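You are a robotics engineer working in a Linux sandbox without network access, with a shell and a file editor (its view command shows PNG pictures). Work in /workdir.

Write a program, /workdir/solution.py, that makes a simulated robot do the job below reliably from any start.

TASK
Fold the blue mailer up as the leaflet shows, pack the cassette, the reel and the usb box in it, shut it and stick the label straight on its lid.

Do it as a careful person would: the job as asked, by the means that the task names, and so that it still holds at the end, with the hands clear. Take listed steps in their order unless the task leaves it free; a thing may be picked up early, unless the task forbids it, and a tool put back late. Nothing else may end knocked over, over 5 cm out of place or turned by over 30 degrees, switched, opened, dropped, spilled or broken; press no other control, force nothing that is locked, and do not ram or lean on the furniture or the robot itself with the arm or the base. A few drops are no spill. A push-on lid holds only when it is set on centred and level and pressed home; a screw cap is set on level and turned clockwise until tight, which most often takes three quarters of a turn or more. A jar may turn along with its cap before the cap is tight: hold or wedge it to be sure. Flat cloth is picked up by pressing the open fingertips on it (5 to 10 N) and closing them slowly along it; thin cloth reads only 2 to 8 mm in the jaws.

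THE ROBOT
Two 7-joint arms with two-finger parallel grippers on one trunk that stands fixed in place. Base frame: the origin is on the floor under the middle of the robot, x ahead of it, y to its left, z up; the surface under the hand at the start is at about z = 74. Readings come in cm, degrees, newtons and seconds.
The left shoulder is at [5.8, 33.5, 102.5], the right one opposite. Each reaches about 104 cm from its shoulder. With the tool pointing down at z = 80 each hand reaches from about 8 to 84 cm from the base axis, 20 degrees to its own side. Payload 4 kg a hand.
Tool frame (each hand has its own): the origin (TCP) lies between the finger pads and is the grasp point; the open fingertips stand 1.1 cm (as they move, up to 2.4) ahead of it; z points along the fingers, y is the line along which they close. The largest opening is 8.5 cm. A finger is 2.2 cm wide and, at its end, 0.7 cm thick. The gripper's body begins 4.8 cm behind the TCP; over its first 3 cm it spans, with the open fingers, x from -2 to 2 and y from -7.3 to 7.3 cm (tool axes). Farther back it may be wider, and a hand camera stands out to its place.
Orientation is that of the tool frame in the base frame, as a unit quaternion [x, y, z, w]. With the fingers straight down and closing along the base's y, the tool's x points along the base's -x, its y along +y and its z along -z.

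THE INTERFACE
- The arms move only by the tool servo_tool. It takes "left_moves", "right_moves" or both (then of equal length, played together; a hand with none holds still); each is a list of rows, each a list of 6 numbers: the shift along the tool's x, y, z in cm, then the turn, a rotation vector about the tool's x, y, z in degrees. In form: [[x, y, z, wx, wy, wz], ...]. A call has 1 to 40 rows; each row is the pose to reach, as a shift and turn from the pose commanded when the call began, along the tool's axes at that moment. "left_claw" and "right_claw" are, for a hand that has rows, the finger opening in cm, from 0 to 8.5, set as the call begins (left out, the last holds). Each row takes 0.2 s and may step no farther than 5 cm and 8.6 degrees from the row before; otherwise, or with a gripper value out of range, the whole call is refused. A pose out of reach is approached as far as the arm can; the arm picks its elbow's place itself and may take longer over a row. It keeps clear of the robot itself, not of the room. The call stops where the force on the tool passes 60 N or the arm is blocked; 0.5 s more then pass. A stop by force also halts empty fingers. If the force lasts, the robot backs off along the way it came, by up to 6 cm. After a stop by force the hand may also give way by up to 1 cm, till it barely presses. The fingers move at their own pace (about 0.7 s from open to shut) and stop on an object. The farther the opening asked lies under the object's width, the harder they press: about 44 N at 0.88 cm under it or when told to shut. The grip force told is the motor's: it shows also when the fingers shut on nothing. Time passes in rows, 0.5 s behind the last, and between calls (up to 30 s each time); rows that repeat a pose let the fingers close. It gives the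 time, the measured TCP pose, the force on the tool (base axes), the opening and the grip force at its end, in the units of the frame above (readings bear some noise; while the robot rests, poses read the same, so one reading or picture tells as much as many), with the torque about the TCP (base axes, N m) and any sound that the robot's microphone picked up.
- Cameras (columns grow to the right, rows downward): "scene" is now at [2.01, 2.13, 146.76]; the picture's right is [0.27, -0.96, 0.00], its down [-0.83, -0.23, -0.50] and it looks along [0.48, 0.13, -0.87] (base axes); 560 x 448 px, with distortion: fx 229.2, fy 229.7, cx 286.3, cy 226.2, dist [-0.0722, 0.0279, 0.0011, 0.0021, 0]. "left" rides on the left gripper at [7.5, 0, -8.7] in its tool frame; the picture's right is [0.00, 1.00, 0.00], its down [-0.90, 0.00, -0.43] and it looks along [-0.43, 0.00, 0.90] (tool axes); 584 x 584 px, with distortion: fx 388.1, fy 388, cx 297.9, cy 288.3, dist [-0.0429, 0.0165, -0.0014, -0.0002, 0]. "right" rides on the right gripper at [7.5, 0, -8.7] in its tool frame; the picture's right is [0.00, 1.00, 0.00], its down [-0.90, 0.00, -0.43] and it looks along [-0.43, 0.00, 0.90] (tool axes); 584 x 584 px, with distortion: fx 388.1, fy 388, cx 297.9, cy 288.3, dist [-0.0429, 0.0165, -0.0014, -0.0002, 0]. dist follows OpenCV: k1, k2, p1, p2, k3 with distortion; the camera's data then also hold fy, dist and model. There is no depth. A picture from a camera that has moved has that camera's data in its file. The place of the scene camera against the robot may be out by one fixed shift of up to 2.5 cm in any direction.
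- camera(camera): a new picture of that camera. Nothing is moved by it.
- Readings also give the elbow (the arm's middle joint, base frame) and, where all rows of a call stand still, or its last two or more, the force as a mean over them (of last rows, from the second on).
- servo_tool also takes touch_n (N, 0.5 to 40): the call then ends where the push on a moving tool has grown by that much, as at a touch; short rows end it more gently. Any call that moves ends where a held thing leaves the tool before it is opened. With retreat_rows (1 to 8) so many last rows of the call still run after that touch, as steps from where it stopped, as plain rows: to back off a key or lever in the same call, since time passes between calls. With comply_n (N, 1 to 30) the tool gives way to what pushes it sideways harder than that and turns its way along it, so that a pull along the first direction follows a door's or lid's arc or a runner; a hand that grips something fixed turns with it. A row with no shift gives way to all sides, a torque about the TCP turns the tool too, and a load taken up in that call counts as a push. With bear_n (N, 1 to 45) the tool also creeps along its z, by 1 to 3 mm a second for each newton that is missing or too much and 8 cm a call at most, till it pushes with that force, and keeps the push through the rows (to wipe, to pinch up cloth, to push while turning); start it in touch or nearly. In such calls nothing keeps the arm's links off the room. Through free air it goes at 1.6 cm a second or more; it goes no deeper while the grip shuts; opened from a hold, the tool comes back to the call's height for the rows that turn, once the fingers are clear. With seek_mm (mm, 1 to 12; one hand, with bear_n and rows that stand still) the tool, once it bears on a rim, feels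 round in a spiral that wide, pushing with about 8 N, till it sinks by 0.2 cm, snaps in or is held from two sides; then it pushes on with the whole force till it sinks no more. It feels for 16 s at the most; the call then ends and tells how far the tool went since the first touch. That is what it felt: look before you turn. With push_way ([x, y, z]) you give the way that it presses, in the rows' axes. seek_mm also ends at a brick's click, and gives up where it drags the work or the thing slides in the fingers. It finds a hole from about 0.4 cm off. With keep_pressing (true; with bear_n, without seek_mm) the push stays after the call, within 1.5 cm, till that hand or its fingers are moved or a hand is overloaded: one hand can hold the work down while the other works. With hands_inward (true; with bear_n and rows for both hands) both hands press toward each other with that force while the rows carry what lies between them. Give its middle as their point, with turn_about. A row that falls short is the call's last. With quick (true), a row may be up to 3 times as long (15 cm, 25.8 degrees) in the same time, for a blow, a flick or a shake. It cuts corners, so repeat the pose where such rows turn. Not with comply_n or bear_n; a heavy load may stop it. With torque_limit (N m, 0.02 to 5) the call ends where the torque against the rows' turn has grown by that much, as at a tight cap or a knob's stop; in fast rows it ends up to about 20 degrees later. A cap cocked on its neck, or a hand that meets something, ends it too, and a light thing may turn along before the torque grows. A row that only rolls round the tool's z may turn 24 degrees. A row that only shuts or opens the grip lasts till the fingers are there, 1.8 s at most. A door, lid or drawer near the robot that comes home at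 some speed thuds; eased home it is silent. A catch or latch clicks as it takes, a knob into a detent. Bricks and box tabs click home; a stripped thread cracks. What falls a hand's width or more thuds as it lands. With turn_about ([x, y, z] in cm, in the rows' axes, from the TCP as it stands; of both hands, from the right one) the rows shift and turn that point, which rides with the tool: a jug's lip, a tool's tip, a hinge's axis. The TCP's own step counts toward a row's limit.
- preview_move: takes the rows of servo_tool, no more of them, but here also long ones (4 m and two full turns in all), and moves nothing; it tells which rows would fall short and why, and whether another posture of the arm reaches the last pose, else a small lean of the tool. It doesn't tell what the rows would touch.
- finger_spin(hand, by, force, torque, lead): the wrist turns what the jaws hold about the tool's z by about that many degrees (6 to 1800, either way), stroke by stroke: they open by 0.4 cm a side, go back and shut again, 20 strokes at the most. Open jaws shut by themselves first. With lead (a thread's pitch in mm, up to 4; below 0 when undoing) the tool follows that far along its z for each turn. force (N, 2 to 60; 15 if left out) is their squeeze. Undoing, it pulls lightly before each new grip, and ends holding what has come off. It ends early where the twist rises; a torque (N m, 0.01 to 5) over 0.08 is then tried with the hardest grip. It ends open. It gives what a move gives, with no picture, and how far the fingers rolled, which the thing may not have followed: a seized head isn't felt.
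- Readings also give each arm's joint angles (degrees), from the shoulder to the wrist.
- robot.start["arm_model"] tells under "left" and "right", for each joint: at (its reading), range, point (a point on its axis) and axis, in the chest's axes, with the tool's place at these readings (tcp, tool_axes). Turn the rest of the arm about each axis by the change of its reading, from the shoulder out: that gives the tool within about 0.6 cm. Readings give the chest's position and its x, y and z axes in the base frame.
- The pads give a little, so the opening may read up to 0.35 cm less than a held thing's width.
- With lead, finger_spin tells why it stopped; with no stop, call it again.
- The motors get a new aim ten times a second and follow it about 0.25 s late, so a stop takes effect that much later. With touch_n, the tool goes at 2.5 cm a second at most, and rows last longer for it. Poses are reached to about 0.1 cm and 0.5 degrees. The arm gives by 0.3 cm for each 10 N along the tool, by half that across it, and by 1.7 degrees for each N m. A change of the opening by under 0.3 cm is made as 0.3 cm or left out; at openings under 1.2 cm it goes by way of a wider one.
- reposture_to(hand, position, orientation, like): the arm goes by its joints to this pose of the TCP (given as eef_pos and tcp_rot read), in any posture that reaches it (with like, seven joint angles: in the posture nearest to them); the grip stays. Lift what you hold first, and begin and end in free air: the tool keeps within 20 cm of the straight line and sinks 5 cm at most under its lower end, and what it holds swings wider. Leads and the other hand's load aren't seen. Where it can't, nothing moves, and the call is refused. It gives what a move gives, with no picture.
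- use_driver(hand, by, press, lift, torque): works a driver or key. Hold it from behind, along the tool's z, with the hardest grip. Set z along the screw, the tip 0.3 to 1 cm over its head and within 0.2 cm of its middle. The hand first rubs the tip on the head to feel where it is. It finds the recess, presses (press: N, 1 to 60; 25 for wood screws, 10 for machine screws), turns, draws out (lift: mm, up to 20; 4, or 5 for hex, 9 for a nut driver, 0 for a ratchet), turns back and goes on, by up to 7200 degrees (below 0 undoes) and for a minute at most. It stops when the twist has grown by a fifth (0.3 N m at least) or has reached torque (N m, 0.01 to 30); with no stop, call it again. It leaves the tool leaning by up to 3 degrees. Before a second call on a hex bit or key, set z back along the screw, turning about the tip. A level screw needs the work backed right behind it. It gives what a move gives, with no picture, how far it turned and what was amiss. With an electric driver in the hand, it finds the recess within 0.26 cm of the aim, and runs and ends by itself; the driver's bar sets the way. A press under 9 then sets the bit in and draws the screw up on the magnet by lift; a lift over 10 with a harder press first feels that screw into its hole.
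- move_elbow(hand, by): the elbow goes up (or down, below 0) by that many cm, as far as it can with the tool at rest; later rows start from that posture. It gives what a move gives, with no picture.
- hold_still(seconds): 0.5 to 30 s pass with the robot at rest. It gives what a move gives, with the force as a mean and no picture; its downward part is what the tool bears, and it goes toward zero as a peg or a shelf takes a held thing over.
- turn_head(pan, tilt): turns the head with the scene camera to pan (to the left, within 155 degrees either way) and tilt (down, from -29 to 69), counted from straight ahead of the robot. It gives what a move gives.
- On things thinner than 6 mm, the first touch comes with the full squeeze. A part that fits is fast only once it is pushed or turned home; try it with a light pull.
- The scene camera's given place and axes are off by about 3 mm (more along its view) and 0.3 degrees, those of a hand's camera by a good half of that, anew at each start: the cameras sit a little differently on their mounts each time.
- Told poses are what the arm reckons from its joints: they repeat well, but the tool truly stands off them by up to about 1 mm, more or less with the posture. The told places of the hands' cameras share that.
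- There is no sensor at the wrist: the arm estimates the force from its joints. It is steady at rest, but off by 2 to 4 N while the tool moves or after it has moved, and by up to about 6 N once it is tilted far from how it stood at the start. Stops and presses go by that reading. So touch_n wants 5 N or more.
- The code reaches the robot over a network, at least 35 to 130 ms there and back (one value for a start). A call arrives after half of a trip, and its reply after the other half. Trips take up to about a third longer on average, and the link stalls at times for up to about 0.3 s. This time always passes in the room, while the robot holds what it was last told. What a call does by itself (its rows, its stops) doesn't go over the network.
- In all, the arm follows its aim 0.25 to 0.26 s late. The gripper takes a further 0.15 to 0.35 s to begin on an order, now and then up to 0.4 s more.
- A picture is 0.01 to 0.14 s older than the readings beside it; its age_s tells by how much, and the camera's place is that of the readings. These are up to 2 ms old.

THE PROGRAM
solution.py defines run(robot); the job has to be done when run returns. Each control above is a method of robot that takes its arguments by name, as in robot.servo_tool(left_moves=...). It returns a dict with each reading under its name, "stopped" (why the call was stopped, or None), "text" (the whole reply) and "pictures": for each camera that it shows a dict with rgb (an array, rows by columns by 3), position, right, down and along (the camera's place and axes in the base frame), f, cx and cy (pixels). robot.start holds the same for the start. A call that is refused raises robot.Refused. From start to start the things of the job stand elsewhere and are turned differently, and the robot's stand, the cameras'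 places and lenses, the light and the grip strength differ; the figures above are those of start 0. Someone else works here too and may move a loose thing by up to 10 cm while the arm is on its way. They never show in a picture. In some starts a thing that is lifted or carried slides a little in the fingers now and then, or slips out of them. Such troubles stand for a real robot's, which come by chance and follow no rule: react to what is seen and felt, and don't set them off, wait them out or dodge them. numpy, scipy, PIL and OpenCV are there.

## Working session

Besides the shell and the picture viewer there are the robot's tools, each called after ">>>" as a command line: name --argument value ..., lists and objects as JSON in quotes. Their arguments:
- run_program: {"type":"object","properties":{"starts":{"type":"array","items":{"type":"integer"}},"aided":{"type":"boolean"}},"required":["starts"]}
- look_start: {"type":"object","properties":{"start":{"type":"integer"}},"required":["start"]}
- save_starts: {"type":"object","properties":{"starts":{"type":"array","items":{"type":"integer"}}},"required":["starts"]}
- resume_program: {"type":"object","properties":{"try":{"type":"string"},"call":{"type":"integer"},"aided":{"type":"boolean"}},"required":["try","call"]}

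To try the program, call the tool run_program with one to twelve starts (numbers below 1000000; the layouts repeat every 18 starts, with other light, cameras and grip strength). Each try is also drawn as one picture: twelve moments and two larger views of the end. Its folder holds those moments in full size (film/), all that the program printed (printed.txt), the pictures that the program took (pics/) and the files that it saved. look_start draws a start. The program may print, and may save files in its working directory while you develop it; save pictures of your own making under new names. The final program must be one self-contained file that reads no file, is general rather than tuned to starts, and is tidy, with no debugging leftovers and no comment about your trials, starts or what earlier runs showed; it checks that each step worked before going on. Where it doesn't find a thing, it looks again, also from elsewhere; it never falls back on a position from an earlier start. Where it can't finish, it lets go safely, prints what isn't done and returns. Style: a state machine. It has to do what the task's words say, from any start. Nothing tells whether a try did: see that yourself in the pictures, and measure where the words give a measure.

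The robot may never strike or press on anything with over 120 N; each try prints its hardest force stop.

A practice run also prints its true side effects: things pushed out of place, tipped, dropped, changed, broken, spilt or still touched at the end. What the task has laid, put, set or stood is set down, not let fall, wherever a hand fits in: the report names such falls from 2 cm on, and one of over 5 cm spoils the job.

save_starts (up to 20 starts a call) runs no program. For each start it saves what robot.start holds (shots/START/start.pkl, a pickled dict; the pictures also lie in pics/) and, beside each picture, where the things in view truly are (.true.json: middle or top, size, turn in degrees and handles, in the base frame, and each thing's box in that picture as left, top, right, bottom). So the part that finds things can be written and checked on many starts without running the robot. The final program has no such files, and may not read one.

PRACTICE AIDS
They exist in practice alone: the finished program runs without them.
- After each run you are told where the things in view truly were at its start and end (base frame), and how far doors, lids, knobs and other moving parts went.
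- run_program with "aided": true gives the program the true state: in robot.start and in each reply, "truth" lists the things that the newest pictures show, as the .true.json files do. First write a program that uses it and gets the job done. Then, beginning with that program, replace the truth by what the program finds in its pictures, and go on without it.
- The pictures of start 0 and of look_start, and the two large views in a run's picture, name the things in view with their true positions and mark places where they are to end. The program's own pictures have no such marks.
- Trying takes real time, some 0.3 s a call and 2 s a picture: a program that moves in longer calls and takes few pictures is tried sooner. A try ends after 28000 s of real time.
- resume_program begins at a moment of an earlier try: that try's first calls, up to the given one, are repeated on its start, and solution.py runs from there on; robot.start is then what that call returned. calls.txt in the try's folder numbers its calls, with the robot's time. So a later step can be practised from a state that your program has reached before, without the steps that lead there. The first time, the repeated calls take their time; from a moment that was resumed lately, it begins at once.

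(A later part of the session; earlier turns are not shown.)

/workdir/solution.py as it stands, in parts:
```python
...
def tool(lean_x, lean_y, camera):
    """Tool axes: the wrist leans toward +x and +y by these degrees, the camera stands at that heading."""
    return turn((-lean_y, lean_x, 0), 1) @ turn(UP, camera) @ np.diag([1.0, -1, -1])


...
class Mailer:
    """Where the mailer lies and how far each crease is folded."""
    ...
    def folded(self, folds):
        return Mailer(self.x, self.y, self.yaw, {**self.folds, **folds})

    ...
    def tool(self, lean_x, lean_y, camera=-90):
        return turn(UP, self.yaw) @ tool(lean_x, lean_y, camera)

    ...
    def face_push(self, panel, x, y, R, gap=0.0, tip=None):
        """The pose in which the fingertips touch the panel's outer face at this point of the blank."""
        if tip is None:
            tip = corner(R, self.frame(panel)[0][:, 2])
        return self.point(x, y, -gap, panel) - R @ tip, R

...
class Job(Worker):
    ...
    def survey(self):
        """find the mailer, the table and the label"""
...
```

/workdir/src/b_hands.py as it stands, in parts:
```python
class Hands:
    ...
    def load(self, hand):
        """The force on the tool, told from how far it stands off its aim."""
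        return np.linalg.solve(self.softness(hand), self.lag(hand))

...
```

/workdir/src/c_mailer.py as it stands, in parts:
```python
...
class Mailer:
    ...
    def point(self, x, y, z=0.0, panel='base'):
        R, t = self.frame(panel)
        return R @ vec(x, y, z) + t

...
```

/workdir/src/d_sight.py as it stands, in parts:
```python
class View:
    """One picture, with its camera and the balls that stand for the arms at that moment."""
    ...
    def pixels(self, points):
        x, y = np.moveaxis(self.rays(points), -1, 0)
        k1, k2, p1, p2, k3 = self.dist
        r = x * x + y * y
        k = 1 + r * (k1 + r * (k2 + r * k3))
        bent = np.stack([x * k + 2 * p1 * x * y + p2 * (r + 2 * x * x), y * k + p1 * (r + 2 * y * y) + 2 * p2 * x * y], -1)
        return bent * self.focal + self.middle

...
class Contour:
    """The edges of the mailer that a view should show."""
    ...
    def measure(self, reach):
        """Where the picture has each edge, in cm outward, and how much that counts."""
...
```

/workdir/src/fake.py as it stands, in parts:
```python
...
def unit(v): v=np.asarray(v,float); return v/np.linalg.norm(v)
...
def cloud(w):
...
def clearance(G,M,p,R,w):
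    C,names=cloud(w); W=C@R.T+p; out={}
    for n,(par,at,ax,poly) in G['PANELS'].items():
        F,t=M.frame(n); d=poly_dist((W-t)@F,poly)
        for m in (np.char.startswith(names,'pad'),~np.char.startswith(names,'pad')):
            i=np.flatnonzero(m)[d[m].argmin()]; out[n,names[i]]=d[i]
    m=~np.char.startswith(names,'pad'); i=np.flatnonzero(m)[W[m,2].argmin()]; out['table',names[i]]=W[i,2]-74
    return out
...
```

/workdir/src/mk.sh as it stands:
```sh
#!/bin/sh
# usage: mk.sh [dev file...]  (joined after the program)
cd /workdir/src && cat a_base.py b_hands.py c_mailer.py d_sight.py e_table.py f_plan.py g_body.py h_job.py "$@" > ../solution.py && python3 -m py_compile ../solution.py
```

```bash
cd /workdir/runs; for s in 30 37 42; do echo == $s; grep -B5 -A2 -m2 "FAILED" 047_start$s/log.txt | cut -c1-210; done; echo; echo == 40; tail -32 047_start40/log.txt | grep -E "^ +[0-9]|^[A-Z]" | cut -c1-260; echo == 37;  sed -n '/STATE 3 /,/STATE 4 /p' 047_start37/log.txt | cut -c1-200
```

```text
== 30
STATE 5 arrange call 57 t 104
  61 108s take:931<park:1103 r[67.7,-26.8,88.3]F[-1,-1,-1]w7.1 |   
  63 109s take:938<park:1103 r[68.2,-27.1,79.4]F[-2,-1,1]w7.1 |  reel@68.2,-20.7,74.8,-57.0t0  
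  64 111s take:940<park:1103 r[68.4,-27.2,76.4]F[-1,-2,0]w7.1 |   
  65 113s take:941<park:1103 r[68.4,-27.2,76.4]F[-1,0,-1]w5.0 |   
FAILED the fingers did not get the reel
  66 114s back_off:1038 r[68.0,-27.0,83.5]F[-0,0,-0]w5.0 |   
  67 116s back_off:1039 r[67.9,-27.1,100.0]F[-1,0,-1]w5.0 |   
--
  331 662s take:931<pack:1349 r[53.7,-28.2,88.6]F[-0,0,0]w6.0 |   
  333 664s take:938<pack:1349 r[54.4,-28.4,79.7]F[0,-1,2]w6.0 |   
  334 666s take:940<pack:1349 r[54.6,-28.4,76.7]F[-2,-1,-0]w6.0 |   
  335 668s take:941<pack:1349 r[54.6,-28.2,76.7]F[-1,-0,0]w4.2 |   
  336 673s pack:1353 r[45.5,-3.6,86.0]F[0,-1,-0]w4.2 |  UB@45.5,-3.7,84.1,-1.0t0  right hand out of reach, approached as far as the arm can: row 19 (row 19: joint 1 at its end (1 is at the shoulder); short by 2
FAILED the right hand was stopped: out of reach
  337 675s back_off:1036 r[45.5,-3.6,86.0]F[0,-1,0]w5.7 |  UB@45.5,-3.7,75.1,4.0t0  
  338 676s back_off:1038 r[45.0,-3.7,93.1]F[-2,-1,0]w5.7 |   
== 37
STATE 6 arrange call 63 t 125
  65 129s take:931<park:1103 r[59.0,-36.0,88.5]F[0,-1,-1]w6.0 |   
  67 130s take:938<park:1103 r[59.1,-36.5,79.5]F[0,-0,2]w6.0 |   
  68 132s take:940<park:1103 r[59.0,-36.7,76.5]F[0,0,0]w6.0 |   
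  69 134s take:941<park:1103 r[59.0,-36.7,76.5]F[0,0,1]w4.2 |   
FAILED the fingers did not get the usb box
  70 136s back_off:1036 r[59.0,-36.7,76.5]F[0,0,0]w5.7 |   
  71 137s back_off:1038 r[59.2,-36.3,83.5]F[1,-0,-0]w5.7 |   
== 42
STATE 43 pack call 321 t 663
  325 668s take:931<pack:1349 r[64.1,-18.8,89.4]F[1,1,1]w6.0 |   
  327 669s take:938<pack:1349 r[64.3,-19.4,80.5]F[2,-1,0]w6.0 |   
  328 671s take:940<pack:1349 r[64.3,-19.7,77.5]F[0,1,1]w6.0 |   
  329 673s take:941<pack:1349 r[64.4,-19.6,77.8]F[1,-1,4]w4.0 |  UB@64.6,-19.9,74.9,91.0t2  
FAILED the fingers did not get the usb box
  330 674s back_off:1038 r[64.2,-19.2,84.4]F[1,-2,1]w4.0 |   
  331 676s back_off:1039 r[64.3,-19.1,99.7]F[2,1,-2]w4.0 |   

== 40
Traceback (most recent call last):
During handling of the above exception, another exception occurred:
Traceback (most recent call last):
== 37
STATE 3 arrange call 31 t 59
  35 65s slide:1122<arrange:1083 l[63.7,0.8,76.4]F[-1,1,4]w0.0 r[32.0,-14.8,76.3]F[-1,-1,10]w0.0 |   
  36 74s slide:1124<arrange:1083 l[37.7,3.5,76.7]F[-4,1,6]w0.0 r[52.2,-27.1,76.5]F[0,1,0]w0.0 |  BM@45.4,-9.1,74.2,-116.0t0  
  37 75s slide:1124<arrange:1083 l[39.8,2.7,76.7]F[-4,1,7]w0.0 r[54.1,-27.8,76.4]F[1,-1,0]w0.0 |  BM@46.9,-9.6,74.2,-115.0t0  
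  38 78s slide:1125<arrange:1083 l[39.9,2.5,94.3]F[-0,1,-0]w0.0 r[54.1,-27.8,94.3]F[-1,0,-1]w0.0 |   
  39 82s look:880<slide:1127 l[48.8,2.6,99.0]F[-1,2,-2]w0.0 r[48.9,-27.8,99.1]F[0,-0,2]w0.0 |   
LOOK 40 46.9,-13.5,271.1  cpu0.1  || off -0.04,4.00,-26.5  OVERRIDE
STATE 4 arrange call 39 t 82
```

```bash
cd /workdir/runs; grep -E "look:880" 047_start42/log.txt | sed -E 's/look:880<//; s/F\[[^]]*\]w[0-9.]*//g' | awk '{printf "%s %s %s; ", $1,$3,$5} END{print ""}' | cut -c1-1500; grep -E "held thing|stopped|block" 047_start*/log.txt | cut -c1-260 | head -20;  echo; grep -B8 -m1 "FAILED" 047_start40/log.txt | cut -c1-330
```

```text
32 slide:1127 r[49.4,-16.2,99.1]; 87 open_up:1146 r[48.8,-16.1,99.0]; 102 open_up:1146 r[48.8,-16.1,99.0]; 117 open_up:1146 r[48.6,-16.1,99.0]; 135 open_up:1146 r[49.5,-16.4,99.0]; 147 back_wall:1185 r[44.5,-16.1,99.0]; 158 front_wall:1205 r[43.9,-15.8,99.0]; 167 ear:1228 r[44.3,-16.0,99.0]; 176 ear:1228 r[44.5,-16.2,99.0]; 185 ear:1228 r[42.8,-19.3,99.0]; 194 ear:1228 r[42.7,-19.5,99.0]; 203 ear:1228 r[42.6,-19.4,99.0]; 214 square:1249 r[43.0,-19.2,99.1]; 225 pry_side:1264 r[42.9,-19.4,99.1]; 233 raise_side:1281 r[42.9,-19.0,99.1]; 258 roll_side:1328 r[43.0,-18.6,99.0]; 267 shift:1026 r[44.2,-16.1,99.0]; 277 square:1249 r[44.4,-16.2,99.0]; 288 pry_side:1264 r[44.5,-16.0,99.0]; 296 raise_side:1281 r[44.5,-16.3,99.0]; 321 roll_side:1328 r[44.4,-16.2,99.7]; 332 look:880 r[44.9,-16.5,99.0]; 361 pack:1362 r[44.7,-16.5,99.0]; 374 pack:1362 r[44.8,-16.4,99.0]; 387 pack:1362 r[44.9,-16.4,98.9]; 402 tuck:1386 r[44.8,-16.3,98.9]; 419 wing:1418 r[45.0,-16.4,99.0]; 436 wing:1418 r[45.0,-16.6,99.0]; 458 shut:1459 r[44.8,-16.5,99.0]; 495 lay_label:1516 r[43.9,-16.6,99.1]; 508 rub_label:1530 r[43.8,-16.4,99.1]; 
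047_start30/log.txt:  316 639s roll_side:1320 l[46.1,5.2,77.7]F[0,2,6]w1.3 | LT=56 LI=119 stopped in row 3 (left hand): the held thing left the tool; the commanded pose is now the measured one 
047_start30/log.txt:FAILED the right hand was stopped: out of reach
047_start40/log.txt:FAILED the hands were stopped: out of reach
047_start40/log.txt:    raise Failed(f'the hands were stopped: {why}')
047_start40/log.txt:<run_path>.Failed: the hands were stopped: out of reach
047_start40/log.txt:    raise Failed(f'the hands were stopped: {why}')
047_start40/log.txt:<run_path>.Failed: the hands were stopped: out of reach
047_start42/log.txt:  243 519s let_go:970<leave_tray:974 l[45.0,-0.6,86.3]F[1,-2,-1]w0.0 |  stopped in row 5 (right hand): the held thing left the tool; the commanded pose is now the measured one 
047_start42/log.txt:  251 530s roll_side:1320 r[46.2,-12.4,77.4]F[1,2,3]w1.3 | RI=97 RT=83 back=88 stopped in row 3 (right hand): the held thing left the tool; the commanded pose is now the measured one heard: click, click
047_start42/log.txt:  304 632s roll_side:1311 l[49.3,7.0,81.7]F[-1,-0,-0]w6.2 | LI=60 LT=23 stopped in row 3 (left hand): the held thing left the tool; the commanded pose is now the measured one 
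047_start42/log.txt:  314 651s roll_side:1320 l[48.3,7.8,77.5]F[-0,-2,3]w1.3 | LI=111 LT=65 stopped in row 4 (left hand): the held thing left the tool; the commanded pose is now the measured one 
047_start42/log.txt:  491 972s lay_label:1513 r[42.5,-11.2,83.1]F[3,1,4]w1.1 |  label@43.9,-3.8,83.5,-65.0t25 stopped in row 4 (right hand): the held thing left the tool; the commanded pose is now the measured one 
047_start42/log.txt:  503 1004s rub_label:1527 r[50.5,-3.0,82.8]F[-0,2,0]w0.0 |  label@53.9,7.5,78.6,-93.0t66 stopped in row 16 (right hand): the held thing left the tool; the commanded pose is now the measured one 

  28 62s slide:1122<arrange:1083 l[37.9,16.6,76.4]F[-1,1,5]w0.0 r[56.6,-13.5,76.4]F[-1,-0,3]w0.0 |   
  29 67s slide:1124<arrange:1083 l[22.4,4.1,76.5]F[-0,-0,-2]w0.0 r[54.5,-4.6,76.5]F[-1,-1,-1]w0.0 |  BM@38.7,-0.2,74.2,-171.0t0  
  30 68s slide:1125<arrange:1083 l[22.5,4.0,94.4]F[-0,-1,-3]w0.0 r[54.5,-4.7,94.5]F[-0,-1,-2]w0.0 |   
  31 72s look:880<slide:1127 l[36.2,9.9,99.1]F[-1,-1,-2]w0.0 r[36.2,-20.4,99.1]F[2,-2,0]w0.0 |   
LOOK 32 38.7,-0.3,189.4  cpu0.2  || off -0.05,0.08,-0.1 
STATE 3 arrange call 31 t 72
  35 77s slide:1122<arrange:1083 l[53.1,10.1,76.4]F[-1,1,7]w0.0 r[24.2,-10.7,76.4]F[-1,0,6]w0.0 |   
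  36 86s slide:1124<arrange:1083 l[36.9,3.7,76.7]F[-6,3,8]w0.0 r[50.2,-26.0,76.6]F[-0,-2,3]w0.0 |  BM@40.1,-10.9,74.2,-98.0t0 cassette@33.6,-37.8,74.8,111.0t0 reel@57.6,-30.0,74.8,-142.0t0  right hand out of reach, approached as far as the arm can: row 39 (row 39: joint 3, 7 at its end (1 is at the shoulder); short by 1.3 cm and
FAILED the hands were stopped: out of reach
```

```bash
cd /workdir/runs; sed -n '/STATE 40 /,/STATE 42 /p' 047_start42/log.txt | cut -c1-170 | sed 's/the held thing left.*/SLID/'; echo; sed -n '/STATE 56 /,$p' 047_start42/log.txt | cut -c1-200| sed 's/the held thing left.*/SLID/'
```

```text
STATE 40 raise_side left call 296 t 622
STATE 41 roll_side left call 296 t 622
  300 626s hold:961<hold_tray:966 r[47.7,-3.3,76.7]F[1,-3,14]w0.0 |   
  301 628s roll_side:1307 l[49.0,22.6,81.5]F[-1,-3,-2]w7.2 r[47.7,-3.3,76.7]F[1,-1,13]w0.0 |   
  302 630s roll_side:1308 l[49.4,7.9,82.2]F[-3,1,0]w7.2 r[47.7,-3.2,76.7]F[1,-2,13]w0.0 | LI=38 LT=16 LBE=90 LO=90 LFE=90  
  303 631s roll_side:1311 l[49.3,7.3,82.0]F[-2,3,-1]w6.8 r[47.7,-3.3,76.7]F[1,-3,14]w0.0 | LI=47 LT=21  
  304 632s roll_side:1311 l[49.3,7.0,81.7]F[-1,-0,-0]w6.2 | LI=60 LT=23 stopped in row 3 (left hand): SLID
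  305 634s roll_side:1311 l[49.4,6.7,81.5]F[-1,-2,-0]w6.4 | LI=64 LT=21 BM@47.7,-1.6,74.1,-89.0t0  
  306 636s roll_side:1311 l[49.5,6.5,81.2]F[0,-3,1]w5.9 | LI=78  
  307 638s let_go:970<leave_tray:974 r[43.7,-14.6,93.2]F[2,0,1]w0.0 |   
  308 639s roll_side:1311 l[49.3,6.3,80.8]F[-0,-2,1]w5.3 | LI=94  
  309 641s roll_side:1311 l[49.1,6.2,80.3]F[0,-3,-0]w4.6 | LI=109 LO=85  
  310 643s roll_side:1311 l[48.8,6.6,79.4]F[0,-2,0]w3.7 | LI=124 LO=88  
  311 644s roll_side:1311 l[48.3,6.9,78.7]F[0,-1,-1]w2.7 | LI=136 LO=90  
  312 646s roll_side:1311 l[48.3,7.5,78.5]F[-2,-1,2]w1.9 | LI=130 LT=36  
  313 648s roll_side:1316 l[48.3,7.7,78.2]F[-0,-3,0]w1.4 | LI=126 LT=48  
  314 651s roll_side:1320 l[48.3,7.8,77.5]F[-0,-2,3]w1.3 | LI=111 LT=65 stopped in row 4 (left hand): SLID
  315 652s roll_side:1320 l[48.3,7.8,77.4]F[-2,-0,19]w1.4 | LI=106 LT=70  
  316 654s roll_side:1321 l[48.4,7.6,77.4]F[-0,-2,11]w0.9 | LI=110 BM@48.0,-1.4,74.2,-89.0t0  
  317 655s roll_side:1322 l[48.4,7.6,77.5]F[1,-4,8]w1.6 | LI=108  
  318 657s roll_side:1323 l[48.4,7.5,77.2]F[0,-4,26]w1.6 | LI=93 LT=87  heard: click, click
  319 658s roll_side:1326 l[48.3,7.6,78.3]F[-2,-3,0]w2.5 |   
  320 660s roll_side:1327 l[43.6,15.5,92.9]F[-0,-2,-1]w2.5 |   
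  321 663s look:880<roll_side:1328 l[44.4,13.9,99.0]F[1,-1,-0]w0.0 r[44.4,-16.2,99.7]F[2,-1,-0]w0.0 |   
LOOK 322 47.9,-1.5,-88.7 front=88 back=91 lid=-9 tuck=1 LO=90 LT=93 LI=85 LBE=85 LFE=84 RO=90 RT=90 RI=88 RBE=85 RFE=84 cpu0.2  || off 0.03,0.11,-0.2 LT-7 LI+9 LFE+5 OVER
STATE 42 roll_side left call 321 t 663

STATE 56 shut call 458 t 914
STATE 57 fetch_label call 458 t 914
  462 915s go_home:871<fetch_label:1468 l[44.8,13.6,99.2]F[-0,-2,-0]w0.0 r[44.8,-16.5,99.0]F[4,1,2]w0.0 |   
  463 917s go_home:873<fetch_label:1468 l[42.0,33.0,108.1]F[1,-1,-1]w0.0 |   
  464 921s go_home:873<fetch_label:1468 r[42.0,-33.0,108.0]F[0,1,2]w0.0 |   
  465 922s go_home:873<fetch_label:1468 r[42.0,-32.9,108.0]F[0,1,3]w0.0 |   
  467 924s fetch_label:1472 l[49.0,38.4,105.4]F[1,-1,-1]w0.0 |   
  469 930s fetch_label:1478 l[42.1,33.0,108.2]F[-0,-1,-0]w0.0 r[48.8,31.9,83.2]F[2,-0,4]w2.6 |   
  470 931s fetch_label:1479 r[48.1,36.2,82.5]F[1,0,4]w2.6 |   
  471 933s fetch_label:1480 r[48.0,36.2,82.8]F[-1,-1,2]w0.0 |  label@50.0,43.0,82.1,-73.0t7  
  472 936s fetch_label:1481 r[48.1,36.2,90.1]F[1,1,2]w0.0 |  label@49.9,42.5,87.5,-69.0t28  
  473 940s fetch_label:1482 r[44.7,0.5,93.5]F[4,2,2]w0.0 |  label@47.8,6.2,90.9,-81.0t29  
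STATE 58 lay_label call 473 t 940
  475 944s lay_label:1499 l[45.9,0.0,96.8]F[1,0,-1]w0.0 r[43.5,-9.4,91.0]F[2,1,2]w0.0 |  label@47.5,-3.8,89.9,-91.0t21  
  476 945s lay_label:1501 r[43.6,-9.4,88.0]F[3,-1,1]w0.0 |  label@47.6,-3.8,86.7,-90.0t22  
  477 949s lay_label:1502 r[43.7,-9.4,82.1]F[3,1,1]w0.0 |  label@47.6,-3.4,81.3,-88.0t7  
  479 951s lay_label:1506 r[43.5,-9.4,88.0]F[2,1,2]w0.0 |  label@47.6,-3.7,87.0,-91.0t20  
  480 952s lay_label:1501 r[42.9,-9.2,88.0]F[2,2,0]w0.0 |  label@47.0,-3.7,86.9,-92.0t21  
  481 955s lay_label:1502 r[43.0,-9.2,82.2]F[1,-1,3]w0.0 |  label@46.9,-3.3,81.3,-89.0t8  
  483 958s lay_label:1506 r[42.8,-9.2,88.0]F[2,-1,1]w0.0 |  label@47.0,-3.6,87.1,-92.0t20  
  484 959s lay_label:1501 r[43.4,-9.3,88.0]F[2,0,1]w0.0 |  label@47.3,-3.6,87.0,-90.0t21  
  485 962s lay_label:1502 r[43.5,-9.4,82.1]F[3,1,2]w0.0 |  label@47.2,-3.3,81.3,-87.0t7  
  487 964s lay_label:1506 r[43.4,-9.3,88.0]F[3,1,2]w0.0 |  label@47.2,-3.6,87.1,-90.0t20  
  488 966s lay_label:1510 l[47.5,-2.6,85.5]F[1,-2,-0]w0.0 |  label@44.9,-4.2,85.6,-59.0t72  
  489 968s lay_label:1511 l[47.4,-2.5,83.1]F[-2,1,3]w0.0 |  label@44.8,-4.2,85.7,-53.0t77  
  490 970s lay_label:1512 r[42.5,-9.5,82.7]F[1,-1,2]w1.0 |  label@44.6,-2.5,82.6,-68.0t12  
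  491 972s lay_label:1513 r[42.5,-11.2,83.1]F[3,1,4]w1.1 |  label@43.9,-3.8,83.5,-65.0t25 stopped in row 4 (right hand): SLID
  492 973s lay_label:1513 r[42.3,-14.4,83.5]F[2,-0,3]w1.1 |  label@43.2,-6.7,81.6,-60.0t13  
  493 975s lay_label:1514 r[42.0,-17.4,93.5]F[2,0,0]w1.1 |  label@42.8,-10.2,90.4,-57.0t27  
  494 976s let_go:970<lay_label:1515 l[47.6,-2.6,93.6]F[1,-0,-1]w0.0 |   
  495 979s look:880<lay_label:1516 l[44.0,13.7,99.3]F[-0,-1,-0]w0.0 r[43.9,-16.6,99.1]F[4,-2,2]w0.0 |  label@44.3,-12.2,92.5,-60.0t67  
LOOK 496 47.0,-1.5,-88.0 front=87 back=91 lid=91 tuck=85 LO=89 LT=82 LI=97 LBE=84 LFE=82 LW=102 RO=90 RT=89 RI=91 RBE=85 RFE=86 RW=102 cpu0.2  || off 0.01,0.14,0.0 front+3 tuck+3 LFE+8 RFE+4 OVERRIDE
STATE 59 rub_label call 495 t 979
  499 982s rub_label:1524 l[46.8,5.5,82.8]F[-0,-1,-0]w0.0 |   
  500 990s rub_label:1527 r[47.3,-8.7,85.1]F[3,1,0]w0.0 | lid=89 tuck=91 BM@47.6,-5.6,74.1,-90.0t0 label@47.3,-2.5,82.7,-48.0t3  
  501 995s rub_label:1527 r[49.0,-8.7,85.0]F[1,-1,2]w0.3 | lid=91 tuck=88 BM@48.3,-4.0,74.1,-91.0t0 label@49.4,-2.2,82.4,-58.0t18  
  502 1000s rub_label:1527 r[45.4,-8.9,85.1]F[2,0,2]w0.0 |  BM@49.1,-3.3,74.1,-87.0t0 label@47.3,-1.8,85.3,-72.0t19  
  503 1004s rub_label:1527 r[50.5,-3.0,82.8]F[-0,2,0]w0.0 |  label@53.9,7.5,78.6,-93.0t66 stopped in row 16 (right hand): SLID
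  504 1007s rub_label:1527 r[50.9,-8.7,85.1]F[2,0,0]w0.0 |  BM@49.2,-4.0,74.1,-88.0t0 label@53.9,7.2,78.3,-91.0t59  
  505 1012s rub_label:1527 r[43.8,-8.9,85.1]F[0,-0,1]w0.0 |   
  506 1014s rub_label:1528 r[43.8,-8.9,90.0]F[4,-1,0]w0.0 |   
  507 1015s let_go:970<rub_label:1529 l[47.0,5.4,93.5]F[0,-1,-0]w0.0 |   
  508 1017s look:880<rub_label:1530 l[43.9,13.7,99.5]F[-0,-2,-2]w0.0 r[43.8,-16.4,99.1]F[1,0,2]w0.0 |   
LOOK 509 49.1,-3.1,-87.8 front=87 back=91 lid=90 tuck=86 LO=100 LT=82 LI=97 LBE=84 LFE=90 LW=102 RO=85 RT=88 RI=91 RBE=85 RFE=89 RW=102 cpu0.2  || off 0.04,-1.00,0.0 front+3 LO-10 RO+4 OVERRIDE
  512 1020s rub_label:1531 l[45.9,0.0,97.2]F[-1,-2,-0]w0.0 |   
  514 1021s go_home:871<rub_label:1533 l[45.9,0.1,98.4]F[-0,-1,-2]w0.0 r[43.8,-16.4,99.1]F[2,1,3]w0.0 |   
  515 1024s go_home:873<rub_label:1533 l[42.0,32.9,108.3]F[-0,-1,0]w0.0 |   
  516 1028s go_home:873<rub_label:1533 r[42.1,-33.0,108.0]F[0,2,2]w0.0 |   
  517 1029s go_home:873<rub_label:1533 r[41.9,-32.9,108.0]F[1,2,1]w0.0 |   
```

```bash
cd /workdir/runs; python3 - <<'E'
import pickle,numpy as np
am=pickle.load(open('/workdir/shots/0/start.pkl','rb'))['arm_model']['right']
print(np.round(am['point'],1).tolist(), np.round(am['axis'],2).tolist())
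for s,rng in((30,(300,345)),(40,(0,45))):
    d=pickle.load(open(f'047_start{s}/dev.pkl','rb')); last=None
    print(s)
    for n,l,r in d['joints']:
        if rng[0]<=n<=rng[1] and (last is None or abs(np.array(r)-last).max()>8): print(n,np.round(r).astype(int).tolist(),end=' '); last=np.array(r)
    print()
for s in (30,32,37,42,45):
    d=pickle.load(open(f'047_start{s}/dev.pkl','rb')); J=np.array([(l,r) for n,l,r in d['joints']])[5:]
    print(s,'L',J[:,0].min(0).round().astype(int).tolist(),J[:,0].max(0).round().astype(int).tolist(),'R',J[:,1].min(0).round().astype(int).tolist(),J[:,1].max(0).round().astype(int).tolist())
E
sed -n '/STATE.* pack/,$p' 047_start30/log.txt | head -30 | cut -c1-200
```

```text
[[6.0, -33.0, -12.8], [5.9, -33.5, 0.0], [17.1, -35.6, 17.7], [28.0, -36.6, 35.7], [43.5, -23.6, 30.7], [51.5, -17.3, 28.0], [51.5, -17.2, 11.2]] [[0.0, 0.0, 1.0], [0.13, 0.99, 0.0], [-0.53, 0.07, -0.84], [-0.49, 0.78, 0.38], [-0.76, -0.6, 0.25], [-0.62, 0.79, -0.0], [-0.0, -0.0, 1.0]]
30
303 [172, -54, 128, 110, 58, 35, 59] 309 [139, -39, 98, 116, 36, 53, 79] 327 [116, -56, 79, 117, 32, 51, 97] 331 [142, -56, 100, 100, 61, 74, 124] 333 [144, -64, 107, 104, 72, 67, 119] 336 [175, -66, 94, 98, 71, 83, 88] 339 [175, -55, 86, 86, 59, 96, 96] 340 [124, -74, 63, 117, 52, 68, 74] 
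40
1 [36, 29, 64, 90, -26, 77, -149] 4 [-12, 7, -13, 92, 2, 80, 128] 12 [13, 22, -35, 96, 14, 58, 129] 14 [27, 21, -15, 92, 6, 59, 46] 16 [-8, 7, -9, 93, 1, 80, 129] 21 [5, 22, -11, 99, 15, 51, 127] 23 [-4, -10, -9, 134, 6, 48, 141] 25 [3, 34, -9, 78, 14, 59, 133] 28 [24, 50, 6, 86, -7, 45, 43] 29 [28, 52, -4, 81, 4, 48, 67] 30 [28, 39, -4, 70, 2, 71, 68] 31 [-70, 21, -72, 122, -24, 49, 158] 35 [-93, -45, -122, 135, -69, 40, 124] 36 [-169, -41, -174, 106, -4, 33, 176] 37 [-169, -34, -174, 104, -2, 43, 175] 38 [-165, -22, -169, 89, -3, 70, 176] 41 [-176, -12, -171, 107, -23, 63, 175] 
30 L [-62, 6, -84, 79, -50, -47, -32] [86, 83, 46, 143, 66, 80, 171] R [-82, -74, -91, 50, -38, -15, -35] [175, 83, 128, 143, 82, 96, 162]
32 L [-44, 7, -82, 77, -40, 26, -22] [42, 54, 18, 133, 105, 80, 163] R [-48, 8, -94, 44, -9, 17, -51] [25, 64, -6, 130, 38, 84, 139]
37 L [-27, 7, -55, 52, -44, 14, -26] [86, 64, 34, 118, 54, 80, 168] R [-62, -7, -102, 45, -25, 16, -86] [24, 78, 6, 134, 73, 98, 166]
42 L [-64, 7, -85, 61, -84, -39, 8] [81, 85, 49, 141, 102, 81, 165] R [-73, 3, -97, 24, -59, -19, -39] [82, 120, 52, 139, 82, 94, 172]
45 L [-35, 8, -68, 64, -12, 14, 31] [71, 57, 17, 126, 98, 81, 143] R [-44, 10, -96, 54, 6, 30, -50] [20, 67, -11, 115, 43, 81, 127]
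STATE 45 pack call 327 t 658
  331 662s take:931<pack:1349 r[53.7,-28.2,88.6]F[-0,0,0]w6.0 |   
  333 664s take:938<pack:1349 r[54.4,-28.4,79.7]F[0,-1,2]w6.0 |   
  334 666s take:940<pack:1349 r[54.6,-28.4,76.7]F[-2,-1,-0]w6.0 |   
  335 668s take:941<pack:1349 r[54.6,-28.2,76.7]F[-1,-0,0]w4.2 |   
  336 673s pack:1353 r[45.5,-3.6,86.0]F[0,-1,-0]w4.2 |  UB@45.5,-3.7,84.1,-1.0t0  right hand out of reach, approached as far as the arm can: row 19 (row 19: joint 1 at its end (1 is at the shoulder); 
FAILED the right hand was stopped: out of reach
  337 675s back_off:1036 r[45.5,-3.6,86.0]F[0,-1,0]w5.7 |  UB@45.5,-3.7,75.1,4.0t0  
  338 676s back_off:1038 r[45.0,-3.7,93.1]F[-2,-1,0]w5.7 |   
  339 677s back_off:1039 r[45.0,-3.7,100.1]F[-2,-2,-2]w5.7 |   
  340 680s look:880 l[42.1,11.4,99.1]F[-2,-1,0]w0.0 r[42.1,-18.8,99.1]F[2,1,1]w0.0 |   
LOOK 341 45.4,-3.7,-89.4 front=88 back=90 lid=-13 tuck=1 LO=90 LT=87 LI=91 LBE=84 LFE=86 RO=90 RT=90 RI=89 RBE=84 RFE=83 RW=1 cpu0.2  || off 0.00,0.07,0.1 
STATE 46 pack call 340 t 680
  344 681s go_home:871<find_items:886 l[42.1,11.4,99.1]F[-2,-1,0]w0.0 r[42.1,-18.8,99.1]F[2,1,1]w0.0 |   
  345 683s go_home:873<find_items:886 l[41.9,33.0,108.1]F[-0,-1,-1]w0.0 |   
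  346 690s go_home:873<find_items:886 r[42.0,-33.0,108.0]F[-2,-2,1]w0.0 |   
  347 690s go_home:873<find_items:886 r[42.0,-33.0,108.0]F[-2,-2,1]w0.0 |   
  349 693s find_items:892<find_items:1628 r[24.0,-18.3,95.4]F[1,-2,-0]w0.0 |   
  351 696s find_items:892<find_items:1628 r[26.4,-26.1,95.5]F[1,-1,-0]w0.0 |   
  353 697s find_items:897<find_items:1628 r[26.3,-26.1,100.1]F[-0,0,0]w0.0 |   
ITEMS reel:28.0,-20.3,2(off -0.0,0.1,0) cassette:29.5,-28.6,1(off -0.1,0.0,-0)
STATE 47 pack call 353 t 697
  354 698s go_home:871<find_items:886 l[42.0,33.0,108.0]F[-1,0,-1]w0.0 r[26.3,-26.1,100.0]F[-1,0,0]w0.0 |   
  355 699s go_home:873<find_items:886 l[42.0,33.0,108.0]F[-1,0,-1]w0.0 |   
  356 702s go_home:873<find_items:886 r[41.9,-33.0,108.2]F[0,-1,-0]w0.0 |   
  358 705s find_items:892<find_items:1628 r[24.1,-18.3,95.5]F[-1,0,1]w0.0 |   
  360 707s find_items:892<find_items:1628 r[25.9,-26.1,95.5]F[1,-3,0]w0.0 |   
  362 709s find_items:897<find_items:1628 r[25.8,-26.1,100.1]F[-1,1,-2]w0.0 |   
ITEMS reel:28.0,-20.2,2(off -0.0,0.0,0) cassette:29.5,-28.6,1(off -0.1,0.0,-0)
STATE 48 pack call 362 t 709
```

```bash
cd /workdir/runs; sed -n '/STATE 12 /,/STATE 20 /p' 047_start42/log.txt | cut -c1-215 | sed 's/the held thing left.*/SLID/; s/w0.0//g; s/ cpu0.2//' | grep -v "look:880"; echo; grep -E "^(STATE|LOOK|ITEMS|FAILED)" 047_start30/log.txt | sed 's/ cpu0.[0-9]//; s/STATE/S/' | awk '/^S/{printf "%s %s %s %s| ", $2,$3,($4=="call"?"":$4),($5=="call"||$4=="call"?"":$5); next}{print}' | sed -E 's/LOOK ([0-9]+) ([^ ]+) .*\|\|/L\1 \2 /' | cut -c1-170 | head -26
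```

```text
STATE 12 back_wall call 135 t 256
  139 262s back_wall:1172 r[71.0,-16.4,76.1]F[-4,-3,17] |   
  140 266s hold:961<back_wall:1177 l[43.8,3.2,76.7]F[-1,-0,16] r[71.0,-16.4,76.1]F[-3,-2,18] |  BM@47.6,-0.8,74.1,-95.0t0  
  141 273s back_wall:1178 l[43.8,3.2,76.7]F[-2,0,16] r[50.1,-4.8,79.4]F[17,-6,21] | RBE=-21 LBE=-21 back=145 lid=-21  
  142 276s back_wall:1179 l[43.8,3.2,76.7]F[-3,0,16] r[49.7,-4.8,78.8]F[13,-6,13] | RBE=-49 LBE=-49 back=152 lid=-32  
  143 278s back_wall:1180 l[43.5,3.2,76.6]F[-7,2,20] r[48.4,-4.7,78.2]F[16,-4,18] | RBE=-74 LBE=-74 back=160 lid=-44 BM@47.0,-0.7,74.1,-97.0t0  
  144 287s back_wall:1181 l[43.5,3.2,76.7]F[-7,3,20] r[48.3,-4.7,78.2]F[15,-4,18] | RBE=-77 LBE=-77  
  145 294s back_wall:1183 l[43.5,3.2,76.7]F[-6,3,19] r[45.9,-23.2,93.6]F[2,1,1] | LBE=-44 back=94 lid=-21  
  146 296s let_go:970<back_wall:1184 l[42.3,7.2,88.6]F[-2,-1,-0] |   
LOOK 148 46.9,-0.9,263.3 front=26 back=93 lid=-20 LBE=-21 RBE=-23  || off 0.06,0.20,-0.2 LBE-23 RBE-21 OVERRIDE
STATE 13 back_wall call 147 t 299
STATE 14 front_wall call 147 t 299
  151 303s hold:961<front_wall:1195 r[49.3,-5.3,76.7]F[4,0,19] |   
  152 309s front_wall:1199 l[45.6,5.1,79.1]F[-12,12,24] r[49.4,-5.4,76.7]F[7,-0,18] | RFE=-31 back=91 front=149 LFE=-31 BM@47.5,-0.8,74.1,-99.0t0  
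  153 313s front_wall:1200 l[46.0,4.7,78.4]F[-2,5,8] r[49.4,-5.4,76.7]F[6,-0,19] | RFE=-68 front=158 LFE=-68  
  154 314s front_wall:1201 l[46.5,4.4,78.2]F[-10,8,14] r[49.5,-5.4,76.7]F[7,-2,17] | RFE=-77 front=161 LFE=-77  
  155 320s front_wall:1202 l[46.5,4.4,78.2]F[-10,7,14] r[49.5,-5.4,76.7]F[7,-2,17] |   
  156 324s front_wall:1203 l[39.0,14.3,90.7]F[1,-1,-0] r[49.5,-5.4,76.7]F[7,-2,18] | RFE=-44 front=96 LFE=-44  
  157 326s let_go:970<front_wall:1204 r[44.6,-7.6,90.6]F[2,-0,-1] |   
LOOK 159 47.5,-0.9,260.0 front=93 back=90 lid=-20 LBE=-44 LFE=-42 LW=1 RO=1 RBE=-43 RFE=-40 RW=1  || off 0.05,0.14,0.0 RFE-4
STATE 15 front_wall call 158 t 328
STATE 16 ear left front call 158 t 328
  162 332s hold:961<hold_tray:966 r[47.0,-3.0,76.7]F[2,-2,18] |   
  163 339s ear:1224 l[46.4,6.5,78.7]F[2,-1,-0] r[47.1,-3.0,76.7]F[3,-2,17] | front=88 LFE=153  
  164 344s ear:1225 r[47.1,-3.0,76.7]F[3,-2,17] |   
  165 347s ear:1226 l[48.2,17.9,90.5]F[-0,0,-1] r[47.1,-3.0,76.7]F[3,-3,17] | LFE=88  
  166 349s let_go:970<leave_tray:974 r[40.9,-13.3,92.6]F[-0,1,2] |   
LOOK 168 47.6,-1.1,258.9 front=88 back=89 lid=-20 tuck=1 LBE=-44 LFE=88 LW=1 RO=1 RBE=-43 RFE=-43 RW=1  || off 0.00,0.13,0.0 
STATE 17 ear left front call 167 t 351
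STATE 18 ear left back call 167 t 351
  171 355s hold:961<hold_tray:966 r[47.1,-3.1,76.7]F[1,-1,16] |   
  172 362s ear:1224 l[51.7,6.6,78.7]F[4,14,4] r[47.2,-3.6,76.7]F[-0,-9,18] | LBE=69 back=93 LW=8 BM@46.2,-4.3,74.1,-98.0t0 reel@39.9,-29.4,74.8,-74.0t0  
  173 367s ear:1225 l[51.7,6.5,78.7]F[5,13,2] r[47.2,-3.6,76.7]F[-0,-9,18] | LBE=70  
  174 370s ear:1226 l[48.7,17.6,90.5]F[-1,-0,-1] r[47.0,-3.5,76.7]F[-2,-8,19] | LBE=36 LW=-0 BM@46.0,-4.3,74.1,-97.0t0  
  175 372s let_go:970<leave_tray:974 r[40.7,-13.3,92.6]F[2,0,0] |   
LOOK 177 45.9,-4.4,262.7 front=88 back=91 lid=-19 tuck=1 LBE=81 LFE=88 LW=2 RO=1 RBE=-43 RFE=-43 RW=2 cpu0.3  || off -0.04,0.13,0.1 LBE-45 OVERRIDE
STATE 19 ear left back call 176 t 375
  180 379s hold:961<hold_tray:966 r[45.5,-6.2,76.7]F[1,-1,18] |   
  181 384s ear:1224 l[48.9,2.6,78.5]F[-2,-1,-1] r[45.5,-6.2,76.7]F[1,-1,17] | LBE=147 back=84  
  182 389s ear:1225 r[45.5,-6.2,76.7]F[1,-1,18] |   
  183 392s ear:1226 l[45.7,14.6,90.5]F[0,-1,-1] r[45.5,-6.2,76.7]F[1,-1,17] | LBE=86 LFE=87  
  184 394s let_go:970<leave_tray:974 r[40.0,-16.9,92.5]F[-0,0,1] |   
LOOK 186 45.8,-4.4,262.7 front=88 back=82 lid=-20 LBE=89 LFE=87 RBE=-44 RFE=-44 RW=2  || off 0.06,0.16,0.1 LBE-4
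STATE 20 ear left back call 185 t 396

0 survey  | 1 arrange  | ITEMS reel:68.6,-27.3,3(off -0.1,-0.1,-0) cassette:29.4,-14.5,82(off -0.1,0.1,0) UB:43.5,-27.6,2(off -0.0,-0.1,-0)
2 arrange  | 3 arrange  | 4 arrange  | L58 43.7,-2.6,266.0  off 0.05,0.10,-0.0 
5 arrange  | FAILED the fingers did not get the reel
L69 43.7,-2.6,266.0  off 0.03,0.12,-0.0 
6 arrange  | ITEMS reel:68.3,-20.6,2(off -0.1,-0.1,-0) cassette:29.6,-28.6,-0(off -0.0,-0.0,0) UB:54.5,-28.1,0(off -0.0,-0.0,0)
7 arrange  | 8 arrange  | 9 open_up  | L111 43.7,-2.6,265.6  off 0.00,0.14,0.2 
10 open_up  | L126 44.4,-2.6,261.9  off 0.07,0.10,-0.1 
11 open_up  | 12 back_wall  | L138 44.0,-2.6,260.4  off 0.08,0.14,-0.4 LBE-25 RBE-22 OVERRIDE
13 back_wall  | 14 front_wall  | L149 45.1,-2.7,254.2  off 0.05,0.03,0.0 RFE-3
15 front_wall  | 16 ear left front| L158 45.2,-2.9,252.9  off 0.07,0.04,-0.1 
17 ear left front| 18 ear left back| L167 43.6,-6.1,255.8  off 0.04,0.03,0.1 LBE-15 OVERRIDE
19 ear left back| L176 43.5,-6.2,255.9  off 0.05,0.08,0.0 
20 ear left back| 21 ear right front| L185 43.5,-6.2,255.9  off 0.04,0.08,0.0 
22 ear right front| 23 ear right back| L194 43.8,-6.1,259.3  off 0.08,0.09,-0.1 RBE-98 RFE-3 OVERRIDE
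24 ear right back| L203 43.9,-6.1,259.3  off 0.07,0.07,-0.1 
25 ear right back| 26 square right | L214 43.9,-6.1,259.4  off 0.07,0.07,-0.2 
27 square right | 28 pry_side right | L225 43.9,-5.8,259.6  off 0.07,0.05,0.4 tuck-3 RI-4
29 pry_side right | 30 raise_side right | L233 44.0,-5.5,259.6  off -0.01,0.08,0.5 tuck-3 RT+7 RI-4 OVERRIDE
31 raise_side right | L241 44.0,-5.5,259.6  off -0.02,0.07,0.2 RT+6 RI-4 OVERRIDE
32 raise_side right | 33 roll_side right | L264 44.2,-5.8,259.5  off 0.03,0.10,-0.5 RBE+5 RFE+5
34 roll_side right | 35 make_room  | L273 45.1,-3.2,-89.8  off 0.00,0.11,-0.2 RFE+6 OVERRIDE
36 make_room  | 37 square left | L281 45.2,-3.1,-89.4  off 0.02,0.11,0.2 RBE+5 RFE+3 OVERRIDE
38 square left | 39 pry_side left | L292 45.2,-3.4,-89.5  off 0.04,0.10,-0.5 
40 pry_side left | 41 raise_side left | L300 45.2,-3.8,-89.7  off -0.01,0.12,-0.3 LFE+3
42 raise_side left | 43 roll_side left | L328 45.4,-3.7,-89.3  off 0.03,0.08,0.0 LT-5 LI+6 LFE+5 OVERRIDE
44 roll_side left | 45 pack  | FAILED the right hand was stopped: out of reach
```

```bash
cd /workdir/src; ls old; grep -n -A22 "def ear\|def fold_ear" old/*.py | cut -c1-220 | head -60; ./mk.sh; cd /tmp; python3 /workdir/src/fake2.py 6 ear | cut -c1-420
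```

```text
a_base.py
b_hands.py
c_mailer.py
d_sight.py
e10.py
e11.py
e12.py
e13.py
e14.py
e15.py
e16.py
e17.py
e18.py
e19.py
e20.py
e21.py
e22.py
e23.py
e24.py
e25.py
e26.py
e27.py
e28.py
e8.py
e9.py
e_table.py
fake.py
job.py
x_dev.py
old/e10.py:94:    def ears(self, hand):
old/e10.py-95-        b, s = self.b, SIDE[hand]
old/e10.py-96-        for wall, t in (('front', -1), ('back', 1)):
old/e10.py-97-            M, ear = self.M, f'{hand} {wall} ear'
old/e10.py-98-
old/e10.py-99-            def arc(a, gap=0):
old/e10.py-100-                R = M.tool(s * ramp(a, (30, 90), (45, 30)), ramp(a, (0, 60), (5, -10))) if t > 0 else M.tool(s * ramp(a, (0, 90), (8, 20)), 0)
old/e10.py-101-                return M.folded({ear: a}).face_push(ear, s * ramp(a, (20, 60), (13.2, 12.8)), t * 8.4, R, gap)
old/e10.py-102-            p, R = arc(0, 2.0)
old/e10.py-103-            b.go(hand, (p + M.way(s * 6, 0, 6), R), (p + M.way(s * 2, 0, 0), R), (p, R), *map(arc, range(0, 130, 13)), arc(134)); show(b, ear)
old/e10.py-104-            b.wait(7); show(b, 'dwelt')
old/e10.py-105-            b.go(hand, *map(arc, (115, 95, 75)), M.tip_at(s * 16, 0, 4, M.tool(s * 30, -5))); show(b, 'released')
old/e10.py-106-            self.sync(**{ear: 77})
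old/e10.py-107-
old/e10.py-108-    def swap(self, hand, x, y):
old/e10.py-109-        b, M, s = self.b, self.M, SIDE[hand]
old/e10.py-110-        Rh = M.tool(s * 10, -10, -90 + 30 * s)
old/e10.py-111-        self.let_go(other(hand), M.tip_at(-s * 3.5, 0, 10, M.tool(-s * 14, -3)), M.tip_at(-s * 20, -6, 12, M.tool(-s * 15, 0)))
old/e10.py-112-        self.hold(hand, x, y, Rh, 25, via=[b.raised(hand, 12), M.tip_at(x, y, 10, Rh)]); show(b, 'swapped')
old/e10.py-113-        self.sync()
old/e10.py-114-
old/e10.py-115-    def side(self, hand):
old/e10.py-116-        b, M, s = self.b, self.M, SIDE[hand]
--
old/job.py:100:    def ears(self, hand):
old/job.py-101-        b, s = self.b, SIDE[hand]
old/job.py-102-        for wall, t in (('front', -1), ('back', 1)):
old/job.py-103-            M, ear = self.M, f'{hand} {wall} ear'
old/job.py-104-
old/job.py-105-            def arc(a, gap=0):
old/job.py-106-                R = M.tool(s * ramp(a, (30, 90, 150), (45, 30, 22)), ramp(a, (-45, 0, 60, 150), (20, 8, -10, -14))) if t > 0 else M.tool(s * ramp(a, (0, 90), (8, 20)), ramp(a, (100, 150), (0, 6)))
old/job.py-107-                return M.folded({ear: a}).face_push(ear, s * ramp(a, (20, 60), (13.2, 12.8)), t * 8.4, R, gap)
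old/job.py-108-            p, R = arc(-45, 1.5)
old/job.py-109-            b.go(hand, (p + M.way(s * 6, 0, 6), R), (p + M.way(s * 3, 0, 0), R), (p, R), *map(arc, range(-39, 150, 13)), arc(154)); show(b, ear)
old/job.py-110-            b.wait(5); show(b, 'dwelt')
old/job.py-111-            b.go(hand, *map(arc, (140, 125, 105, 85, 70)), M.tip_at(s * 16, 0, 4, M.tool(s * 30, -5))); show(b, 'released')
old/job.py-112-            self.sync(**{ear: 89})
old/job.py-113-
old/job.py-114-    def swap(self, hand):
old/job.py-115-        b, M, s = self.b, self.M, SIDE[hand]
old/job.py-116-        Rh = M.tool(s * 13, -1, -90 - 45 * s)
old/job.py-117-        self.let_go(other(hand), M.tip_at(-s * 3.5, 0, 10, M.tool(-s * 10, -3)), M.tip_at(-s * 20, -6, 12, M.tool(-s * 15, 0)))
old/job.py-118-        self.hold(hand, s * 3.0, 0.7, Rh, 22, via=[b.raised(hand, 12), M.tip_at(s * 4, -1, 10, Rh), M.tip_at(s * 3, 0.3, 4, Rh)]); show(b, 'swapped')
old/job.py-119-        self.sync()
old/job.py-120-
old/job.py-121-    def square(self, hand):
old/job.py-122-        b, M, s = self.b, self.M, SIDE[hand]
LAYOUT 6
178 ear:1224: h:link-/cam 0.4, l:left front ear/link- 0.3
199 ear:1224: l:left front ear/link+ 0.3, l:left front ear/link- 0.2, l:left wing/link- -0.1[-12.4,8.5,3.4]
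207 ear:1226: l:left front ear/link+ 0.2[-7.5,1.5,2.5], l:left front ear/link- 0.3
221 ear:1224: h:cam/link+ 0.3, r:right front ear/link+ 0.4
242 ear:1224: r:right front ear/link+ 0.4, r:right wing/link+ -0.1[10.7,11.0,2.9]
249 ear:1226: r:right front ear/link- 0.3
time 686
```

```bash
cd /workdir/src; cat > /workdir/dev/ear1.py <<'E'
import sys,runpy,itertools; sys.path.insert(0,'/workdir/src')
from fake import *
G=runpy.run_path('/workdir/solution.py')['Job'].survey.__globals__; globals().update({k:v for k,v in G.items() if not k.startswith('__') and k!='clearance'})
def leaf(W,Y0=7.4,edge=-28.5):
    u=unit([11.65,27.5]); y=W[:,1]-Y0; z=W[:,2]-74; a=y*u[0]+z*u[1]; n=y*u[1]-z*u[0]
    d=abs(np.c_[W[:,0]-edge+21,a-15,n-1.5])-[21,15,1.5]; return (np.linalg.norm(d.clip(0),axis=1)+np.minimum(d.max(1),0)).min()
M=Mailer(0,0,0,{'back':90,'front':88,'lid':-20,'left front ear':88})
def test(a,lx,ly,roll,x,y=8.4,gap=0):
    R=M.tool(-lx,ly,-90+roll); S=M.folded({'left back ear':a}); p,R=S.face_push('left back ear',-x,y,R,gap); out={}
    for lid,back in((-20,90),(-20,82),(-21,95)):
        for k,d in clearance(G,S.folded({'lid':lid,'back':back}) if 0 else S.folded({'lid':lid+back-90}),p,R,0).items():
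            if k[0]=='left back ear' and k[1].startswith('pad'): d=9 if d>-0.2 else d
            out[k]=min(out.get(k,9),d)
    out['leaf','']=leaf(cloud(0)[0]@R.T+p); k=min(out,key=out.get); return out[k],k
if __name__=='__main__':
  for a in (-48,-25,0,30):
    res=[(test(a,lx,ly,roll,x,y),lx,ly,roll,x,y) for lx in(40,48,55) for ly in(-6,-13,-20) for roll in(0,-25,25,45) for x,y in((13.2,8.4),(13.6,9))]
    print(a,[(round(r[0][0],1),r[0][1][0][-6:],*r[1:]) for r in sorted(res,key=lambda r:-r[0][0])[:7]])
E
python3 /workdir/dev/ear1.py
```

```text
-48 [(np.float64(2.1), 't wing', 48, -13, 45, 13.6, 9), (np.float64(2.0), 'leaf', 55, -20, 45, 13.6, 9), (np.float64(1.8), 'ck ear', 48, -13, 45, 13.2, 8.4), (np.float64(1.7), 'ck ear', 48, -6, 45, 13.2, 8.4), (np.float64(1.7), 'leaf', 48, -6, 45, 13.6, 9), (np.float64(1.7), 'leaf', 55, -13, 45, 13.2, 8.4), (np.float64(1.7), ' inner', 55, -20, 45, 13.2, 8.4)]
-25 [(np.float64(2.3), ' inner', 55, -20, 45, 13.6, 9), (np.float64(2.0), ' inner', 55, -20, -25, 13.6, 9), (np.float64(2.0), 't wing', 55, -13, -25, 13.6, 9), (np.float64(2.0), 't wing', 40, -6, 45, 13.6, 9), (np.float64(2.0), 't wing', 48, -13, 45, 13.6, 9), (np.float64(1.8), 't wing', 55, -20, 25, 13.6, 9), (np.float64(1.7), 'ck ear', 55, -13, -25, 13.2, 8.4)]
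0 [(np.float64(2.5), 'ck ear', 55, -20, 25, 13.6, 9), (np.float64(2.4), 't wing', 55, -13, 25, 13.6, 9), (np.float64(2.4), 'ck ear', 55, -13, 45, 13.6, 9), (np.float64(2.4), ' outer', 55, -13, -25, 13.6, 9), (np.float64(2.3), 'ck ear', 48, -20, -25, 13.6, 9), (np.float64(2.3), 'ck ear', 48, -13, -25, 13.6, 9), (np.float64(2.3), ' inner', 55, -20, 45, 13.6, 9)]
30 [(np.float64(2.4), 'ck ear', 48, -20, -25, 13.6, 9), (np.float64(2.4), ' outer', 55, -13, 25, 13.6, 9), (np.float64(2.4), ' outer', 55, -6, 25, 13.6, 9), (np.float64(2.4), 'ck ear', 48, -20, 45, 13.6, 9), (np.float64(2.4), ' outer', 48, -13, -25, 13.6, 9), (np.float64(2.3), 'ck ear', 48, -13, 25, 13.6, 9), (np.float64(2.3), 'ck ear', 48, -20, 25, 13.6, 9)]
```

```bash
cd /workdir; cat > dev/llib.py <<'E'
import pickle, glob, time, sys, os, json
from PIL import Image
for f in ('a_base','b_hands','c_mailer','d_sight','e_table','f_plan'):
    exec(compile(open(f'/workdir/src/{f}.py').read(), f, 'exec'))
def short(n): return ''.join(w[0] for w in n.split()).upper() if ' ' in n else n
class Run:
    def __init__(s,name):
        s.dir=f'/workdir/runs/{name}'; s.name=name; s.d=pickle.load(open(s.dir+'/dev.pkl','rb')); s.v={r['call']:r for r in s.d['looks'] if r['kind']=='view'}
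        s.looks={r['calls'][0]:r for r in s.d['looks'] if r['kind']=='look'}
    def view(s,call,trims=None):
        r=s.v[call]; f=f"{s.dir}/pics/{call:03d}_{r['camera']}"; pic=json.load(open(f+'.json')); pic['rgb']=np.array(Image.open(f+'.png').convert('RGB'))
        return View(r['camera'],pic,r['balls'],trims or r['trims'])
    def views(s,n): t=s.v[n]['trims']; return [s.view(c,t) for c in s.looks[n]['calls']]
def draw(view,M,zoom=1,reach=0.35,crop=0):
    im=cv2.resize(view.rgb[...,::-1].astype(np.uint8),None,fx=zoom,fy=zoom,interpolation=cv2.INTER_CUBIC); c=Contour(M,view); f,w=c.measure(reach)
    for uv,r,ww,ff in zip(c.uv,c.rim,w,f):
        col=((0,255,0) if r else (0,255,255)) if ww>0.1 and abs(ff)<0.25 else ((0,0,255) if r else (255,0,255))
        cv2.circle(im,tuple(np.round(((uv+0.5)*zoom-0.5)*8).astype(int)),8,col,-1,cv2.LINE_AA,3)
    if crop:
        m=view.pixels(M.point(0,2,4))*zoom; im=cv2.getRectSubPix(im,crop,tuple(map(float,m)))
    return im
def sheet(rows): cv2.imwrite('/workdir/pics/s.png',np.vstack([np.hstack(r) for r in rows]))
E
cat > /tmp/a.py <<'E'
exec(open('/workdir/dev/llib.py').read())
rows=[]
for name,n in(('047_start30',194),('047_start42',226),('047_start42',459)):
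    r=Run(name); V=r.views(n); M=Mailer(*r.looks[n]['true']); rows.append([draw(v,M,3 if v.camera=='scene' else 1,crop=(500,340)) for v in V])
sheet(rows)
E
python3 /tmp/a.py
```

```text
Traceback (most recent call last):
  File "/tmp/a.py", line 4, in <module>
    r=Run(name); V=r.views(n); M=Mailer(*r.looks[n]['true']); rows.append([draw(v,M,3 if v.camera=='scene' else 1,crop=(500,340)) for v in V])
                   ~~~~~~~^^^
  File "<string>", line 13, in views
  File "<string>", line 11, in view
FileNotFoundError: [Errno 2] No such file or directory: '/workdir/runs/047_start30/pics/194_scene.json'
```

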